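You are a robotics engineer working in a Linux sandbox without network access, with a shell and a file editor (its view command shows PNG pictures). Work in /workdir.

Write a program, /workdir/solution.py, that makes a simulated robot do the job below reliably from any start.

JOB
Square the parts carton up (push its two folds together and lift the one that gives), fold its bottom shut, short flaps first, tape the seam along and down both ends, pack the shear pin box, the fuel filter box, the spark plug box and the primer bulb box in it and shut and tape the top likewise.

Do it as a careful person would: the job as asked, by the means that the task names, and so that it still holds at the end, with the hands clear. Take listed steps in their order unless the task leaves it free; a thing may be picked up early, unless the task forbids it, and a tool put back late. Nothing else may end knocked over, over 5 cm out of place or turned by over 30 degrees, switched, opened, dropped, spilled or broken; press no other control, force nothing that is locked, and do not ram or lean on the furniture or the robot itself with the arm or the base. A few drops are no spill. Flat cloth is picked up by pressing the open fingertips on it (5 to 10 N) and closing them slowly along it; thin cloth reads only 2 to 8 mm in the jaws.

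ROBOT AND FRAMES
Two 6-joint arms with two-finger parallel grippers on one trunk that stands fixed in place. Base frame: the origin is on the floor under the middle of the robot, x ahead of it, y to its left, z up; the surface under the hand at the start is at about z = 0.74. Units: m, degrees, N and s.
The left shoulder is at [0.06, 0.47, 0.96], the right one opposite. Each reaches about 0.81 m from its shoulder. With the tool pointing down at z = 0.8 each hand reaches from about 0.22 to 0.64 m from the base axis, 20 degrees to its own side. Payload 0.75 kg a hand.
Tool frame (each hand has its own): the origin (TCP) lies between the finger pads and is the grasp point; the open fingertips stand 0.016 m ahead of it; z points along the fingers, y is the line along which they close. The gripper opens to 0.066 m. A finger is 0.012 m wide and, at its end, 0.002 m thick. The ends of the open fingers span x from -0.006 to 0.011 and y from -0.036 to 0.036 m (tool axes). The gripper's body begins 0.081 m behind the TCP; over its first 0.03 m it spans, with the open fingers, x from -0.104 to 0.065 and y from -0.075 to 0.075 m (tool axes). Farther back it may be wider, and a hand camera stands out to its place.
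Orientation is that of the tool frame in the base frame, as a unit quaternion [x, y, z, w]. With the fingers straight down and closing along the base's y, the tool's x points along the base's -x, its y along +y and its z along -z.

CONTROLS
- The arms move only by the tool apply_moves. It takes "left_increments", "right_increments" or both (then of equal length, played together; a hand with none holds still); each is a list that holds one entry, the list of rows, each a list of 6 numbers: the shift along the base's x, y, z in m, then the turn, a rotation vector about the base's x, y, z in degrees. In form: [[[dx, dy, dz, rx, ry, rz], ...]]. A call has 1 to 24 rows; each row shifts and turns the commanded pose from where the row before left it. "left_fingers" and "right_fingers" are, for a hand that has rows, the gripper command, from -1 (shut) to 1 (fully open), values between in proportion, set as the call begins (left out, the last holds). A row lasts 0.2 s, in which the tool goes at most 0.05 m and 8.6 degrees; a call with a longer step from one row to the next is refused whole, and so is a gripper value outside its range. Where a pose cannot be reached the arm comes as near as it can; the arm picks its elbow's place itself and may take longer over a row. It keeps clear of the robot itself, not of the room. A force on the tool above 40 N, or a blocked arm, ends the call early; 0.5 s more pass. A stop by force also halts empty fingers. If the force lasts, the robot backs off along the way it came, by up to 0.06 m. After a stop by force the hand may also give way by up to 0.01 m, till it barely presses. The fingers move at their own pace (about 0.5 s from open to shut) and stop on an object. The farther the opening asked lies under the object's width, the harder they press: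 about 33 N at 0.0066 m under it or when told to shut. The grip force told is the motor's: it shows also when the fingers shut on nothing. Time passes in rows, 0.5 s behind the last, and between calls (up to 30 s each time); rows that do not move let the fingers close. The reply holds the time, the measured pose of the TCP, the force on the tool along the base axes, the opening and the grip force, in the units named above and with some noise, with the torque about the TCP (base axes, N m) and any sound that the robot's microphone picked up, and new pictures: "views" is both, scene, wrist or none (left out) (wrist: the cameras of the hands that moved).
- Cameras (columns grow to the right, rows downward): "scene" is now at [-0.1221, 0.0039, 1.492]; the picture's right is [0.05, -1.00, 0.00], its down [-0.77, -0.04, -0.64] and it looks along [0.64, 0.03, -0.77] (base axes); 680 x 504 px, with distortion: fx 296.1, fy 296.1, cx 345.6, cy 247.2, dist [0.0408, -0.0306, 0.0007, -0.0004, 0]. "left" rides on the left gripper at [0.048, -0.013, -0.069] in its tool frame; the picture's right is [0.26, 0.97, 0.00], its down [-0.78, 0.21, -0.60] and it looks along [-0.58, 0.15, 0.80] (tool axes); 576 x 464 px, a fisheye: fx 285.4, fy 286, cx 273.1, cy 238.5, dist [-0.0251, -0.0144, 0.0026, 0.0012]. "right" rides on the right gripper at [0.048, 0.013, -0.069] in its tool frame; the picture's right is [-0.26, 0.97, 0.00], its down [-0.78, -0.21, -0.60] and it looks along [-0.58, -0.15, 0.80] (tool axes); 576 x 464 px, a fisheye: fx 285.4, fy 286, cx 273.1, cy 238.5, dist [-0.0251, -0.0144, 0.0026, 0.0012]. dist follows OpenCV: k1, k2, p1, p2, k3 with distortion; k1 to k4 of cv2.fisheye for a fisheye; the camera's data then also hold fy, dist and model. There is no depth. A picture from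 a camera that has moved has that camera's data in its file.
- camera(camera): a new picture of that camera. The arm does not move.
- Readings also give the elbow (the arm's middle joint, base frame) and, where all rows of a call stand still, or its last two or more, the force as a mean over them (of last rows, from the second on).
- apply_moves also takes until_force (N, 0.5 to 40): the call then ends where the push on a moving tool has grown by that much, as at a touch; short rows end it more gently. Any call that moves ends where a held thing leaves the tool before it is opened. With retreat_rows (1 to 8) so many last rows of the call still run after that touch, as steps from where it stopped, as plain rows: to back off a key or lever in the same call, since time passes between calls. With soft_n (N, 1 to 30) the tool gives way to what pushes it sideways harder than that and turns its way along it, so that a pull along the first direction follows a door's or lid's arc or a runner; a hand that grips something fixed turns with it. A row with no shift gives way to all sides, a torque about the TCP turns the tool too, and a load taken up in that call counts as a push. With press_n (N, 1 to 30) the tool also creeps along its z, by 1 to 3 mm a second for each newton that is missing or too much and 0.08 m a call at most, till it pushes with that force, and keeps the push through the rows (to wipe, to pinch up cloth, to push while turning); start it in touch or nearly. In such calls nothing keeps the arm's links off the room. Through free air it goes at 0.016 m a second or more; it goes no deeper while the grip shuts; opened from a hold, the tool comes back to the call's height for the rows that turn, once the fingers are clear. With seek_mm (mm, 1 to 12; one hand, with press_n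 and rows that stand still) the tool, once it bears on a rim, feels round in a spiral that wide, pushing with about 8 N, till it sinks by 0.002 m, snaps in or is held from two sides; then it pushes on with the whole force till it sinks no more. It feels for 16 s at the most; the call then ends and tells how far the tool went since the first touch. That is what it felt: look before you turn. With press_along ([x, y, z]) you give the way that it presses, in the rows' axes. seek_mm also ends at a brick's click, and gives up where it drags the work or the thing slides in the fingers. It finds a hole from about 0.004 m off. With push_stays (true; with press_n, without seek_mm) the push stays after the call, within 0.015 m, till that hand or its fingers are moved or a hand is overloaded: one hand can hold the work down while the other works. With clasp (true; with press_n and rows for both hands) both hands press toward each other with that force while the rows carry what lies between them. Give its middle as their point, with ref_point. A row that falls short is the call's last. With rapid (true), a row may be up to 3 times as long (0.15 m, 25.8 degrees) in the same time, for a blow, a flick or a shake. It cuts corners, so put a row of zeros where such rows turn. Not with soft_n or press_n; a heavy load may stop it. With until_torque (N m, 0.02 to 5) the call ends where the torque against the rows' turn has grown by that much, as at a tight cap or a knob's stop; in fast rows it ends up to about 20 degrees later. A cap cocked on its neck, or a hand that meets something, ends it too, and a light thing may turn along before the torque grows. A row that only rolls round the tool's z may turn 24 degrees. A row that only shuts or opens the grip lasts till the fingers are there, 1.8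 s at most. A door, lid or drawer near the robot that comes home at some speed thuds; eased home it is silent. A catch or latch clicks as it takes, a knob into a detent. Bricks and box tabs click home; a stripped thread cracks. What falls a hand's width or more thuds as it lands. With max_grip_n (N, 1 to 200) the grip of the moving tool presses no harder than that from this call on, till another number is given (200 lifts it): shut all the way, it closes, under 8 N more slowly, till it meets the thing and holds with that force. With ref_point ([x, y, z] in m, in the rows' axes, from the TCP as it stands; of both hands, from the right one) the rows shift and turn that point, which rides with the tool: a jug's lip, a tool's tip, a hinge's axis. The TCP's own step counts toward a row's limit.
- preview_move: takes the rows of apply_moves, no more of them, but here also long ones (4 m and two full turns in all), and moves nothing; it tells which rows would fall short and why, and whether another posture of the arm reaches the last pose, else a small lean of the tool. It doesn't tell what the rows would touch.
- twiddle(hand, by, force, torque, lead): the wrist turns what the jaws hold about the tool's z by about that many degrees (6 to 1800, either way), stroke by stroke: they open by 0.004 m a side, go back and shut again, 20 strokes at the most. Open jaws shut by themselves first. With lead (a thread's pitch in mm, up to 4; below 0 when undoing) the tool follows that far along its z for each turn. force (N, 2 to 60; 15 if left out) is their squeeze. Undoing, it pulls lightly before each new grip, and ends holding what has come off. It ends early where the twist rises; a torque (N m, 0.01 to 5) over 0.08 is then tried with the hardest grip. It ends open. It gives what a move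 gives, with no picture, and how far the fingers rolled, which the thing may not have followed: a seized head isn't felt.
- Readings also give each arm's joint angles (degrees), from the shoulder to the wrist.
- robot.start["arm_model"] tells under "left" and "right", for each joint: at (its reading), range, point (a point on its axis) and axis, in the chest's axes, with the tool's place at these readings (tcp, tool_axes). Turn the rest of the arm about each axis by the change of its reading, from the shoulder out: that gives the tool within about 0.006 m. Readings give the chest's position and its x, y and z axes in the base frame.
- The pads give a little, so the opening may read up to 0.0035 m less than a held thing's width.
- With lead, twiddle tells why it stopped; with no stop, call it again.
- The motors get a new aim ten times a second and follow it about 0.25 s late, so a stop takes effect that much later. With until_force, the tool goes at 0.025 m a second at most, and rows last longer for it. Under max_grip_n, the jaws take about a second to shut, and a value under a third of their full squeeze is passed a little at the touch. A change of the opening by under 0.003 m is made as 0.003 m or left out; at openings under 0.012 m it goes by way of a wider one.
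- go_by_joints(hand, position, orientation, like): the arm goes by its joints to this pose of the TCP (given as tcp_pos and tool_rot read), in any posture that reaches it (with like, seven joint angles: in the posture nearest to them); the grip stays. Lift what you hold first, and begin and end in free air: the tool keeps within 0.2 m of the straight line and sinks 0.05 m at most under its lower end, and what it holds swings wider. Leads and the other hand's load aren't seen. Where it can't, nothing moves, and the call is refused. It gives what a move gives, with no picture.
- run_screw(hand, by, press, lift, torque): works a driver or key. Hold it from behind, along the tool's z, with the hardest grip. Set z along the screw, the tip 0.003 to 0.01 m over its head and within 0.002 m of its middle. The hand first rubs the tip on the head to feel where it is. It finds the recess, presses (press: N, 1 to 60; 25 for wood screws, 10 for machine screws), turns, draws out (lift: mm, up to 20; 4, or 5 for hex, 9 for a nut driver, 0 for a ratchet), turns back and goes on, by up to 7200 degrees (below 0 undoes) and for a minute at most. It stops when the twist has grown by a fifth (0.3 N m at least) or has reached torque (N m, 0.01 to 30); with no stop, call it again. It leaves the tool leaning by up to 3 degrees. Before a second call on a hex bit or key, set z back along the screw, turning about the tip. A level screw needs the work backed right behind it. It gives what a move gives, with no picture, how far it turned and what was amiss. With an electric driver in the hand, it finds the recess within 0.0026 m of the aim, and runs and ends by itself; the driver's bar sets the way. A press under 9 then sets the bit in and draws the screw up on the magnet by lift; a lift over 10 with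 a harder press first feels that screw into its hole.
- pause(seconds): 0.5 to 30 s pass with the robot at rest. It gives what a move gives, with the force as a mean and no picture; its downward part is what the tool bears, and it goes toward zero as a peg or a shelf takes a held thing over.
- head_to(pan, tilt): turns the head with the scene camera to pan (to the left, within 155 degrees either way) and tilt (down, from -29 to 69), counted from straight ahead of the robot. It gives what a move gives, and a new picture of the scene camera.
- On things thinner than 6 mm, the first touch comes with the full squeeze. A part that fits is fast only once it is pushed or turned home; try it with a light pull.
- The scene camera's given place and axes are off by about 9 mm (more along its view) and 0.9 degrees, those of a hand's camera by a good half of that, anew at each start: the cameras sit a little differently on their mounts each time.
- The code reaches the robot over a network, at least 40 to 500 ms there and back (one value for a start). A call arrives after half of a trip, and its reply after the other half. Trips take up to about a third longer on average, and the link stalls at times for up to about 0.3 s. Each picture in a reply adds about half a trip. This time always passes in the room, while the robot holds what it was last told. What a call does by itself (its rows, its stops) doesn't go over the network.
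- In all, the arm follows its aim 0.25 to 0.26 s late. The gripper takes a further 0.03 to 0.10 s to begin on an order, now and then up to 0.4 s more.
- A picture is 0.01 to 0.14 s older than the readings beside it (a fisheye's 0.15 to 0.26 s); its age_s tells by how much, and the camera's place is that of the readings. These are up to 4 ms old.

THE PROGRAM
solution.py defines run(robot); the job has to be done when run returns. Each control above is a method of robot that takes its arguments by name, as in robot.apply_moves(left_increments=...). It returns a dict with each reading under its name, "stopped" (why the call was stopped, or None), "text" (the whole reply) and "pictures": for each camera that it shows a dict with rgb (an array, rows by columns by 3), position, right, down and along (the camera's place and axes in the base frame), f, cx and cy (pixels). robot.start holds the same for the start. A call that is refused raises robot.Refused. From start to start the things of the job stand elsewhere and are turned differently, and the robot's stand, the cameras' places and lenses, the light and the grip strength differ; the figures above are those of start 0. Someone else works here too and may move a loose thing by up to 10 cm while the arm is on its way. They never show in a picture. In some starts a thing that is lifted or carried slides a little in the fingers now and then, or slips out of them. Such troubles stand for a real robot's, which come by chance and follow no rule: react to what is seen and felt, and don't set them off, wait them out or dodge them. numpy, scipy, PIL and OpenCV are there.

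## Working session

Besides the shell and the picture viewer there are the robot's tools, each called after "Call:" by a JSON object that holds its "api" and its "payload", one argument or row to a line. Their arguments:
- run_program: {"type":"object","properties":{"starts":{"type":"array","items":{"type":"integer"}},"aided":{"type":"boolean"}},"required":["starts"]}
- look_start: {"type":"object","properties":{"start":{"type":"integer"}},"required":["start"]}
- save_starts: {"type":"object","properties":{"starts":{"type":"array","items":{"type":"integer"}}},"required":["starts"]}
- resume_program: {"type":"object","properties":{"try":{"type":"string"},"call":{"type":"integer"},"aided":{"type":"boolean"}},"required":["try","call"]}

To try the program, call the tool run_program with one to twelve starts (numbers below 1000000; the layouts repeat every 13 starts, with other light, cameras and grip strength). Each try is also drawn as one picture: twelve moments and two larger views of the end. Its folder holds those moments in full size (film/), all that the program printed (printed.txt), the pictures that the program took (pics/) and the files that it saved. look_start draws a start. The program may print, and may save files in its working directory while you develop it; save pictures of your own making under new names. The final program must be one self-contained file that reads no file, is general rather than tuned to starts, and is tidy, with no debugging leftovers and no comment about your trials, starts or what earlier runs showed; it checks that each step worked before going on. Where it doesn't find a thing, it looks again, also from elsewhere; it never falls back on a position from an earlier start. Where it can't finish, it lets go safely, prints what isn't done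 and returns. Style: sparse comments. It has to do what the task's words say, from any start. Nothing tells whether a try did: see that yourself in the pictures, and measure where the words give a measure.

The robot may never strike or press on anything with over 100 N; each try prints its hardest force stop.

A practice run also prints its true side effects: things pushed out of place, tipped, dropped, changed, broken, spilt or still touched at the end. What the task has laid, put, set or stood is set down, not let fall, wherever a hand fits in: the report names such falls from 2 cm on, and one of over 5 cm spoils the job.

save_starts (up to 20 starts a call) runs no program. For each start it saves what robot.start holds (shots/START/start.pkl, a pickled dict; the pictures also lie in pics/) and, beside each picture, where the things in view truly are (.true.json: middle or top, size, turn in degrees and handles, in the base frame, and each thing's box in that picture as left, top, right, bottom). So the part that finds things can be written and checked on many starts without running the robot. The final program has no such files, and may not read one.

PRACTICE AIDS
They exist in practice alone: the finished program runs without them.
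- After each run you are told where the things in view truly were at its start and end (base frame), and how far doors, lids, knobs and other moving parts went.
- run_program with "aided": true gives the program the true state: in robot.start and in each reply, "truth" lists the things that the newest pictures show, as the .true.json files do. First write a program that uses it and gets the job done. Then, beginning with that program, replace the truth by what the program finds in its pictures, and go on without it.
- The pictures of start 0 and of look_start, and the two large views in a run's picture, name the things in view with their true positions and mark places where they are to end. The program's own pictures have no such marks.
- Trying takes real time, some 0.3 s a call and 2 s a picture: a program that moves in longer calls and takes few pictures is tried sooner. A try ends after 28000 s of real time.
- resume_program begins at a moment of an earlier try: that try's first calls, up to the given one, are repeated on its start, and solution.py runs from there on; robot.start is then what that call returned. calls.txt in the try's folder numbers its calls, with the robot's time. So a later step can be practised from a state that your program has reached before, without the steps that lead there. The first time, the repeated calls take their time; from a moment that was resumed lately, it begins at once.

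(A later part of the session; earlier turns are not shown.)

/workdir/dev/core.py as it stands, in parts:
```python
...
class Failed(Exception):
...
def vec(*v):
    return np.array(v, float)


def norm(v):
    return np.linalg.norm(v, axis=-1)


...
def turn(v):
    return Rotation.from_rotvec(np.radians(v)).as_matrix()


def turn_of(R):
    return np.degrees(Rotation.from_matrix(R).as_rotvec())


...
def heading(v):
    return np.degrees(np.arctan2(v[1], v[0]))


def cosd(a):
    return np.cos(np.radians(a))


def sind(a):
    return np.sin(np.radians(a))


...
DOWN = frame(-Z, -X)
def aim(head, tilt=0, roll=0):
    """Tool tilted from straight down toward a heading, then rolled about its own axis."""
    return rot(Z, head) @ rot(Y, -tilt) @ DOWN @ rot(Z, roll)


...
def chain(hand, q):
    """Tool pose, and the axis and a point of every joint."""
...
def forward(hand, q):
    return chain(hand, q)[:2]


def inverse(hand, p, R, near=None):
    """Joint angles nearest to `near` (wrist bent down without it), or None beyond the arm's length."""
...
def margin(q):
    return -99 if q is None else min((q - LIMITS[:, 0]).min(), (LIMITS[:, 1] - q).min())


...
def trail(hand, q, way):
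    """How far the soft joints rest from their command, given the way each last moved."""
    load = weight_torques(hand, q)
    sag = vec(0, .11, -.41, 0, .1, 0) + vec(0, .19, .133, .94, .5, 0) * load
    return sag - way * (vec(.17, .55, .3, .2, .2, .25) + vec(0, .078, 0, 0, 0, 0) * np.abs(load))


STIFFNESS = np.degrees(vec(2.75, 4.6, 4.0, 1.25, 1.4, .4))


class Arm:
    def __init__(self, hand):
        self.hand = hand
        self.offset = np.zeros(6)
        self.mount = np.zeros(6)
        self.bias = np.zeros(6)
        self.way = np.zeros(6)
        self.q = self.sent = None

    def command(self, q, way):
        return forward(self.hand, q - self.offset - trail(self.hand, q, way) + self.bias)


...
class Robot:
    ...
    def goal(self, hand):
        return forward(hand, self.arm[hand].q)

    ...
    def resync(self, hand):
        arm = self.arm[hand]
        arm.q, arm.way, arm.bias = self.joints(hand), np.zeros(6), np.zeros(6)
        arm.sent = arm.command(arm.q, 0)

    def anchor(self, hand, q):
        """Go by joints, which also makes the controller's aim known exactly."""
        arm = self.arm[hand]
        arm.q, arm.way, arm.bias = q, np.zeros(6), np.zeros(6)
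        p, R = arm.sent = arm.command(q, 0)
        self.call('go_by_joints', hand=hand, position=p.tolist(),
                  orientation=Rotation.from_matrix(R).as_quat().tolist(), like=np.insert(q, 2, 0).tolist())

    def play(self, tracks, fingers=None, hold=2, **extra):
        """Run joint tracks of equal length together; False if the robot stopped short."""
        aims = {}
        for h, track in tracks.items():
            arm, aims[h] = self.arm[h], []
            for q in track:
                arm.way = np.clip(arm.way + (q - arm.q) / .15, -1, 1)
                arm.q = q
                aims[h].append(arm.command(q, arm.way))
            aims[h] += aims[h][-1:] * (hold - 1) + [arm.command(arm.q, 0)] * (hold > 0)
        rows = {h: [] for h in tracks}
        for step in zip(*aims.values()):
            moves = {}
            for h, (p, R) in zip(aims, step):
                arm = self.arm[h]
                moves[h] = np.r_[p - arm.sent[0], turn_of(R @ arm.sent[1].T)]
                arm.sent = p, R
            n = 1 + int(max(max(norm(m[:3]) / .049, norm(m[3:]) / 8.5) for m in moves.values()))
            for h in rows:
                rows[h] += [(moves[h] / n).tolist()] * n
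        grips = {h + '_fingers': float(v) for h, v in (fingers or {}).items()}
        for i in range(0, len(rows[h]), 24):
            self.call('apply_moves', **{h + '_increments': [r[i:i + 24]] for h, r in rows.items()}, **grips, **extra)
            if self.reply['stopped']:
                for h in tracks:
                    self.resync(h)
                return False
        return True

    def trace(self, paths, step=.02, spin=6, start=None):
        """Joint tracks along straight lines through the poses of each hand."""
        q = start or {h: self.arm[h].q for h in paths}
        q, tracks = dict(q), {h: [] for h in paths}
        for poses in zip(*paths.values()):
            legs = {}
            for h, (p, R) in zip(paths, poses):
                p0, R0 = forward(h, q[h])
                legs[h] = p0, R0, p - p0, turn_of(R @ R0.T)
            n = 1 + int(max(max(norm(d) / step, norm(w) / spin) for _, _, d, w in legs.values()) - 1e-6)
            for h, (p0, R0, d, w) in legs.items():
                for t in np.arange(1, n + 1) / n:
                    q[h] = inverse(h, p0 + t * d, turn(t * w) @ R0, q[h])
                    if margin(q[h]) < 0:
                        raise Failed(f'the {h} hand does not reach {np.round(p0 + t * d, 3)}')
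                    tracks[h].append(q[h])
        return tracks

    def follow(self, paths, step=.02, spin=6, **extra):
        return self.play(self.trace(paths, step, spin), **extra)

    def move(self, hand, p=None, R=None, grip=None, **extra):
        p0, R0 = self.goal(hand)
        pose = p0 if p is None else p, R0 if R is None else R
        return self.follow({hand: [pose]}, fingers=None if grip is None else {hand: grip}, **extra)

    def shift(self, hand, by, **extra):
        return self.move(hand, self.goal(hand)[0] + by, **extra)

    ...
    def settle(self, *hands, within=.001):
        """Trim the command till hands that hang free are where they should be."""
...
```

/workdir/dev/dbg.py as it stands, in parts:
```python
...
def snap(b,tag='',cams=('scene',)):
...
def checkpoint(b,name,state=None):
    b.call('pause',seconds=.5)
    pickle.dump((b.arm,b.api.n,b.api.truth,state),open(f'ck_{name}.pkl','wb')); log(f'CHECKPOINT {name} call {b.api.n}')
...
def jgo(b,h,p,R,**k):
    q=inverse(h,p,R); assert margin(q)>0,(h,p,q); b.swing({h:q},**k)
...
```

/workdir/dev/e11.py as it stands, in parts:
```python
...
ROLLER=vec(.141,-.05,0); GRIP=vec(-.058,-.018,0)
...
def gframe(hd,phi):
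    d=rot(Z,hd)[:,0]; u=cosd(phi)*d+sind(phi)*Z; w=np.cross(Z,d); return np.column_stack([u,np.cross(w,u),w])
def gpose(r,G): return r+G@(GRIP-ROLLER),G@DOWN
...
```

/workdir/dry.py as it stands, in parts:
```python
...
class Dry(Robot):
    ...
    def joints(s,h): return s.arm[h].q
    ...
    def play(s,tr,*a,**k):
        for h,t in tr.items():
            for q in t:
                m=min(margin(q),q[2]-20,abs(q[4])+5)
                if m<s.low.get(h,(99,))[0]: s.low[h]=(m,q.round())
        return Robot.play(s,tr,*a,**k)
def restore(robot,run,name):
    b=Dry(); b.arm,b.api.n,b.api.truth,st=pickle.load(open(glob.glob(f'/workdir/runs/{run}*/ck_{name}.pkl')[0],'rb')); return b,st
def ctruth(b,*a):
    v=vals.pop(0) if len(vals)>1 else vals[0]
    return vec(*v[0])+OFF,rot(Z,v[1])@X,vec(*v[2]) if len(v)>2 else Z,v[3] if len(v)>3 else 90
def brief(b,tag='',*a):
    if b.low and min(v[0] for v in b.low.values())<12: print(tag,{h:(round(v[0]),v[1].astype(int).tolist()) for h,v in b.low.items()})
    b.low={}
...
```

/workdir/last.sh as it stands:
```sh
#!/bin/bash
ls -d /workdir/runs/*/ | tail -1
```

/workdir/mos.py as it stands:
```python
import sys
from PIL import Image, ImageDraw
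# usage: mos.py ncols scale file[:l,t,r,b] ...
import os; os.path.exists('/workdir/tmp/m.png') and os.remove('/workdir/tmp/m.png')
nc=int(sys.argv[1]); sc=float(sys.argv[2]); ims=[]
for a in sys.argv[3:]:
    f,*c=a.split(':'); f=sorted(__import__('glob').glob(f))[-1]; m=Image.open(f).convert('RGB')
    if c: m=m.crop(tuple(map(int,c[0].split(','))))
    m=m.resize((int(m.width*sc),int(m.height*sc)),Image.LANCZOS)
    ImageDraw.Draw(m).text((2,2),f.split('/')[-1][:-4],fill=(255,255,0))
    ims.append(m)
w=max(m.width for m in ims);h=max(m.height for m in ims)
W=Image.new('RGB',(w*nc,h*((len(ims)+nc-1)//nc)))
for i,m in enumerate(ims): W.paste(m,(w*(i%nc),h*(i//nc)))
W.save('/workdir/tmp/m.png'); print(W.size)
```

```bash
cd /workdir; python3 - <<'E'
s=open('dev/core.py').read()
s=s.replace('''STIFFNESS = np.degrees(vec(2.75, 4.6, 4.0, 1.25, 1.4, .4))


class Arm:
    def __init__(self, hand):
        self.hand = hand
        self.offset = np.zeros(6)
        self.mount = np.zeros(6)
        self.bias = np.zeros(6)
        self.way = np.zeros(6)
        self.q = self.sent = None

    def command(self, q, way):
        return forward(self.hand, q - self.offset - trail(self.hand, q, way) + self.bias)
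''','''STIFFNESS = vec(2.75, 4.6, 4.0, 1.25, 1.4, .4)
FREE = np.zeros(6)


def wrench(force, lever):
    return np.r_[force, np.cross(lever, force)]


class Arm:
    offset = mount = bias = way = push = FREE
    load = 0, np.zeros(3)

    def __init__(self, hand):
        self.hand = hand
        self.q = self.sent = None

    def command(self, q, way):
        p, R, axes, at = chain(self.hand, q)
        w = self.push + wrench(self.load[0] * Z, R @ self.load[1])
        give = (axes * (np.cross(p - at, w[:3]) + w[3:])).sum(1) / STIFFNESS
        return forward(self.hand, q - self.offset - trail(self.hand, q, way) + self.bias + give)
''')
s=s.replace('''        arm.q, arm.way, arm.bias = self.joints(hand), np.zeros(6), np.zeros(6)
''','''        arm.q, arm.way, arm.bias, arm.push = self.joints(hand), FREE, FREE, FREE
''').replace('''        arm.q, arm.way, arm.bias = q, np.zeros(6), np.zeros(6)
''','''        arm.q, arm.way, arm.bias, arm.push = q, FREE, FREE, FREE
''')
s=s.replace('''            for q in track:
                arm.way = np.clip(arm.way + (q - arm.q) / .15, -1, 1)
                arm.q = q
''','''            for stop in track:
                q, arm.push = stop[:6], stop[6:] if len(stop) > 6 else FREE
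                arm.way = np.clip(arm.way + (q - arm.q) / .15, -1, 1)
                arm.q = q
''')
i=s.index('    def trace('); j=s.index('    def follow(')
s=s[:i]+'''    def trace(self, paths, step=.02, spin=6):
        """Joint tracks along straight lines through each hand's poses, which may carry a push."""
        q, push = {h: self.arm[h].q for h in paths}, {h: self.arm[h].push for h in paths}
        tracks = {h: [] for h in paths}
        for poses in zip(*paths.values()):
            legs = {}
            for h, (p, R, *rest) in zip(paths, poses):
                p0, R0 = forward(h, q[h])
                legs[h] = p0, R0, p - p0, turn_of(R @ R0.T), (rest[0] if rest else FREE) - push[h]
            n = 1 + int(max(max(norm(d) / step, norm(w) / spin, norm(f[:3]) / 3)
                            for _, _, d, w, f in legs.values()) - 1e-6)
            for h, (p0, R0, d, w, f) in legs.items():
                for t in np.arange(1, n + 1) / n:
                    q[h], push[h] = inverse(h, p0 + t * d, turn(t * w) @ R0, q[h]), push[h] + f / n
                    if margin(q[h]) < 0:
                        raise Failed(f'the {h} hand does not reach {np.round(p0 + t * d, 3)}')
                    tracks[h].append(np.r_[q[h], push[h]])
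        return tracks

'''+s[j:]
s=s.replace('''    def move(self, hand, p=None, R=None, grip=None, **extra):
        p0, R0 = self.goal(hand)
        pose = p0 if p is None else p, R0 if R is None else R
''','''    def move(self, hand, p=None, R=None, push=FREE, grip=None, **extra):
        p0, R0 = self.goal(hand)
        pose = p0 if p is None else p, R0 if R is None else R, push
''')
open('dev/core.py','w').write(s)
s=open('dry.py').read().replace("for q in t:\n","for q in t:\n                q=q[:6]\n"); open('dry.py','w').write(s)
E
cat > dev/e13.py <<'E'
from e11 import *
def run(robot):
    b,(top,a)=restore(robot,'034','gun'); h='right'; hd=heading(-a); m=np.cross(Z,a); L=.104; r=.0125
    b.arm[h].load=4,vec(-.08,.018,0)
    def P(s,z,phi,ang=0,f=0):
        n=a*cosd(ang)+Z*sind(ang); c=top+a*s+Z*z+n*r; p,R=gpose(c,gframe(hd,phi)); return p,R,wrench(-f*n,c-p)
    RL=aim(heading(-m),55)
    def H(lat,f,up=0):
        p,R=at(top-a*.04+m*lat+Z*(.004+up),RL,TIP); return p,R,wrench(-f*Z,R@TIP)
    def go(tag,*poses,**k):
        b.follow({h:list(poses)},step=.006,spin=3,**k); p,R=b.pose(h); x=p+R@DOWN.T@(ROLLER-GRIP)-top; brief(b,f'{tag} roller {(vec(x@a,x@m,x[2])*1e3).round()}'); ctruth(b,tag)
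    b.move('left',*H(-.012,15)); brief(b,'press')
    b.move(h,*P(L+.012,-.04,-100)); b.settle(h)
    go('land',P(L,-.04,-100),P(L,-.04,-100,0,8))
    go('up',P(L,0,-100,0,7),P(L,0,-100,45,6),P(L,0,-98,90,8),P(.05,0,-95,90,8))
    b.follow({'left':[H(-.012,0),H(-.012,0,.008),H(.048,0,.008),H(.048,0),H(.048,18)]},step=.008); brief(b,'aside')
    go('top',P(-.05,0,-100,90,8),P(-L,0,-115,90,8))
    go('corner',P(-L,0,-125,135,6),P(-L,0,-135,180,7))
    go('down',P(-L,-.06,-140,180,8))
    go('cut',P(-L,-.06,-120,180,8))
    go('off',P(-L,-.06,-120,180,0),P(-L-.025,-.05,-118,180,0),P(-L-.025,.03,-115,180,0))
    b.move(h,*gpose(vec(.33,-.3,.97),gframe(180,-100))); b.move('left',*H(.05,0,.01)); b.shift('left',vec(0,.1,.1)); snap(b,'end')
    checkpoint(b,'taped',(top,a))
    jgo(b,'left',vec(.50,.0,1.0),aim(-110,20,-70)); snap(b,'far',('left',))
E
python3 dry.py e13 "((.371,-.061,.859),182)"
```

```text
Traceback (most recent call last):
  File "/workdir/dry.py", line 28, in <module>
    __import__(sys.argv[1]).run(None); print('dry ok')
    ~~~~~~~~~~~~~~~~~~~~~~~~~~~^^^^^^
  File "/workdir/dev/e13.py", line 24, in run
    jgo(b,'left',vec(.50,.0,1.0),aim(-110,20,-70)); snap(b,'far',('left',))
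    ~~~^^^^^^^^^^^^^^^^^^^^^^^^^^^^^^^^^^^^^^^^^^^
  File "/workdir/dev/dbg.py", line 45, in jgo
    q=inverse(h,p,R); assert margin(q)>0,(h,p,q); b.swing({h:q},**k)
                             ^^^^^^^^^^^
AssertionError: ('left', array([0.5, 0. , 1. ]), None)
```

```bash
cd /workdir; sed -i "s/jgo(b,'left',vec(.50,.0,1.0),aim(-110,20,-70))/jgo(b,'left',vec(.52,.12,.95),aim(-110,50)); b.move('left',vec(.54,.08,.86))/" dev/e13.py; python3 dry.py e13 "((.371,-.061,.859),182)"
```

```text
far {'left': (8, [25, 62, 40, 51, 79, -96])}
dry ok
```

Call:
{"api": "resume_program", "payload": {
  "try": "034_start0",
  "call": 218,
  "aided": true
}}

```text
start 0: the program ran to its end; ended at 432 s after 29 calls; force stops 0; side effects: parcel gun is still touched; picture: runs/036_start0/film.png
truly, at the start (base frame, m): shear pin box middle [0.334, -0.263, 0.752], turned -90.0 degrees; parts carton inside top [0.304, 0.028, 0.813], turned -89.0 degrees; fuel filter box middle [0.548, 0.179, 0.758], turned 134.0 degrees; spark plug box middle [0.325, 0.206, 0.753], turned 172.0 degrees; primer bulb box middle [0.612, -0.16, 0.756], turned -104.0 degrees; parts carton back wall middle [0.348, -0.111, 0.751], turned to 178.0 degrees (shut 90.0, open 0.0); parts carton back bottom flap middle [0.264, -0.112, 0.751], turned to 0.0 degrees (shut 90.0, open 0.0); parts carton back top flap middle [0.431, -0.11, 0.751], turned to 0.0 degrees (shut 90.0, open 0.0); parts carton left wall middle [0.346, 0.059, 0.748], turned to 2.0 degrees (shut 90.0, open 0.0); parts carton left bottom flap middle [0.266, 0.058, 0.748], turned to 0.0 degrees (shut 90.0, open 0.0); parts carton front bottom flap middle [0.262, 0.028, 0.742], turned to 0.0 degrees (shut 90.0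, open 0.0); parts carton front top flap middle [0.43, 0.03, 0.742], turned to 0.0 degrees (shut 90.0, open 0.0); parts carton left top flap middle [0.426, 0.06, 0.748], turned to 0.0 degrees (shut 90.0, open 0.0); red tape gun middle [0.445, -0.406, 0.769], turned 10.0 degrees
truly, at the end (base frame, m): parts carton middle [0.311, 0.11, 0.859], turned -178.0 degrees; shear pin box middle [0.547, -0.242, 0.752], turned -90.0 degrees; parts carton inside top [0.314, 0.038, 0.901], turned -178.0 degrees; fuel filter box middle [0.548, 0.179, 0.758], turned 134.0 degrees; spark plug box middle [0.496, 0.326, 0.753], turned 172.0 degrees; primer bulb box middle [0.612, -0.16, 0.756], turned -104.0 degrees; red tape gun middle [0.351, -0.298, 1.098], turned -20.0 degrees; parts carton left wall middle [0.412, 0.042, 0.859], turned to 87.2 degrees (shut 90.0, open 0.0); parts carton left top flap middle [0.412, 0.042, 0.779], turned to 0.0 degrees (shut 90.0, open 0.0); parts carton left bottom flap middle [0.376, 0.042, 0.903], turned to 90.0 degrees (shut 90.0, open 0.0); parts carton front bottom flap middle [0.312, 0.083, 0.93], turned to 49.7 degrees (shut 90.0, open 0.0); parts carton front top flap middle [0.311, 0.109, 0.775], turned to 1.8 degrees (shut 90.0, open 0.0); parts carton back bottom flap middle [0.308, -0.005, 0.929], turned to 53.2 degrees (shut 90.0, open 0.0); parts carton back wall middle [0.309, -0.034, 0.859], turned to 92.8 degrees (shut 90.0, open 0.0); leaflet middle [0.812, -0.019, 0.873], turned -96.0 degrees; parts carton right bottom flap middle [0.244, 0.034, 0.903], turned to 89.9 degrees (shut 90.0, open 0.0)
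truly, parts that move: parts carton back wall turns from 90 (shut) to 0 (open) degrees: 178 at the start, 92.2 to 178 on the way, 92.8 at the end; parts carton back bottom flap turns from 90 (shut) to 0 (open) degrees: 0 at the start, 0 to 90.4 on the way, 53.2 at the end; parts carton back top flap turns from 90 (shut) to 0 (open) degrees: 0 at the start, -3.5 to 0.9 on the way, -1.2 at the end; parts carton left wall turns from 90 (shut) to 0 (open) degrees: 2 at the start, 2 to 87.8 on the way, 87.2 at the end; parts carton left bottom flap turns from 90 (shut) to 0 (open) degrees: 0 at the start, 0 to 90.1 on the way, 90 at the end; parts carton front bottom flap turns from 90 (shut) to 0 (open) degrees: 0 at the start, 0 to 87 on the way, 49.7 at the end; parts carton front top flap turns from 90 (shut) to 0 (open) degrees: 0 at the start, 0 to 1.8 on the way, 1.8 at the end; parts carton left top flap turns from 90 (shut) to 0 (open) degrees: 0 at the start, 0 to 0 on the way, 0 at the end
```

```bash
cd /workdir; D=$(./last.sh); cut -c1-200 ${D}out.txt; python3 mos.py 5 1.5 $(for f in ${D}s0*scene.png; do echo $f:290,160,490,360; done) ${D}s0*far_left.png:150,0,350,200
```

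```text
[219] press l [336 -64 929] e[0 2 2] F[ 0  1 14] w66 | r [ 490  -61 1135] e[ 3  2 -9] F[-1 -1 -4] w22
  !! call 224 heard: rip
[224] land roller [108.   2. -43.] l [336 -64 929] e[0 2 2] F[ 0  0 14] w66 | r [ 485  -60 1072] e[-5  2 -3] F[ 8  2 -5] w22
   [225] land bbf=90 bw=92 fbf=87 lbf=90 lw=88 rbf=90 rw=88
      carton [371 -60 859] a [-1.   -0.03  0.  ] n [0. 0. 1.] al 87.8
  !! call 226 heard: rip, rip
[226] up roller [ 69. -11.  -7.] l [336 -64 929] e[0 2 2] F[ 0  1 14] w66 | r [ 451  -68 1108] e[ 10  -4 -19] F[ 9  3 -4] w24
   [227] up bbf=90 bw=92 fbf=87 lbf=90 lw=88 rbf=90 rw=88
      carton [371 -60 859] a [-1.   -0.03  0.  ] n [0. 0. 1.] al 87.8
[228] aside l [334  -6 929] e[-1  0  2] F[ 4 -5 16] w66 | r [ 444  -64 1108] e[  3   0 -19] F[ 3  2 -6] w22
  !! call 229 heard: snap
[230] top roller [-102.   -5.    2.] l [333  -6 929] e[-2  0  2] F[ 1 -3 18] w66 | r [ 220  -71 1110] e[  3   0 -10] F[4 2 0] w23
   [231] top bbf=90 btf=-3 bw=93 fbf=73 lbf=90 lw=87 rbf=90 rw=87
      carton [308  32 859] a [-1.  0.  0.] n [0. 0. 1.] al 87.2
[232] corner roller [-100.   -4.    8.] l [333  -5 929] e[-2  1  2] F[ 1 -3 18] w66 | r [ 150  -74 1078] e[ 8 -1  1] F[ 1  0 -5] w22
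   [233] corner bbf=90 btf=-3 bw=93 fbf=73 lbf=90 lw=87 rbf=90 rw=87
      carton [308  32 859] a [-1.  0.  0.] n [0.   0.01 1.  ] al 87.2
[234] down roller [-92.   5. -25.] l [333  -5 929] e[-2  1  2] F[ 1 -2 17] w66 | r [ 133  -72 1021] e[ 5  1 15] F[-3  1  1] w24
   [235] down bbf=90 btf=-3 bw=93 fbf=73 lbf=90 lw=87 rbf=90 rw=87
      carton [308  32 859] a [-1.  0.  0.] n [0.   0.01 1.  ] al 87.2
[236] cut roller [-84.   9. -18.] l [333  -5 929] e[-2  1  2] F[ 1 -2 16] w66 | r [ 191  -73 1069] e[ 3 -2 27] F[-6 -4 11] w24
   [237] cut bbf=90 btf=-4 bw=93 fbf=73 lbf=90 lw=87 rbf=90 rw=87
      carton [308  32 858] a [-1. -0.  0.] n [0.   0.01 1.  ] al 87.2
[238] off roller [-143.   -1.   25.] l [333  -5 929] e[-2  1  2] F[ 0 -2 18] w66 | r [ 180  -71 1133] e[ 0  1 -5] F[ 1 -1 -7] w23
   [239] off bbf=90 btf=-3 bw=93 fbf=73 lbf=90 lw=87 rbf=90 rw=87
      carton [308  32 859] a [-1.  0.  0.] n [0.   0.01 1.  ] al 87.2
   [243] end bbf=53 bw=93 fbf=50 lbf=90 lw=87 rbf=90 rw=87
CHECKPOINT taped call 244
   [247] far bbf=53 btf=-1 bw=93 fbf=50 ftf=2 lbf=90 lw=87
(1500, 600)
```

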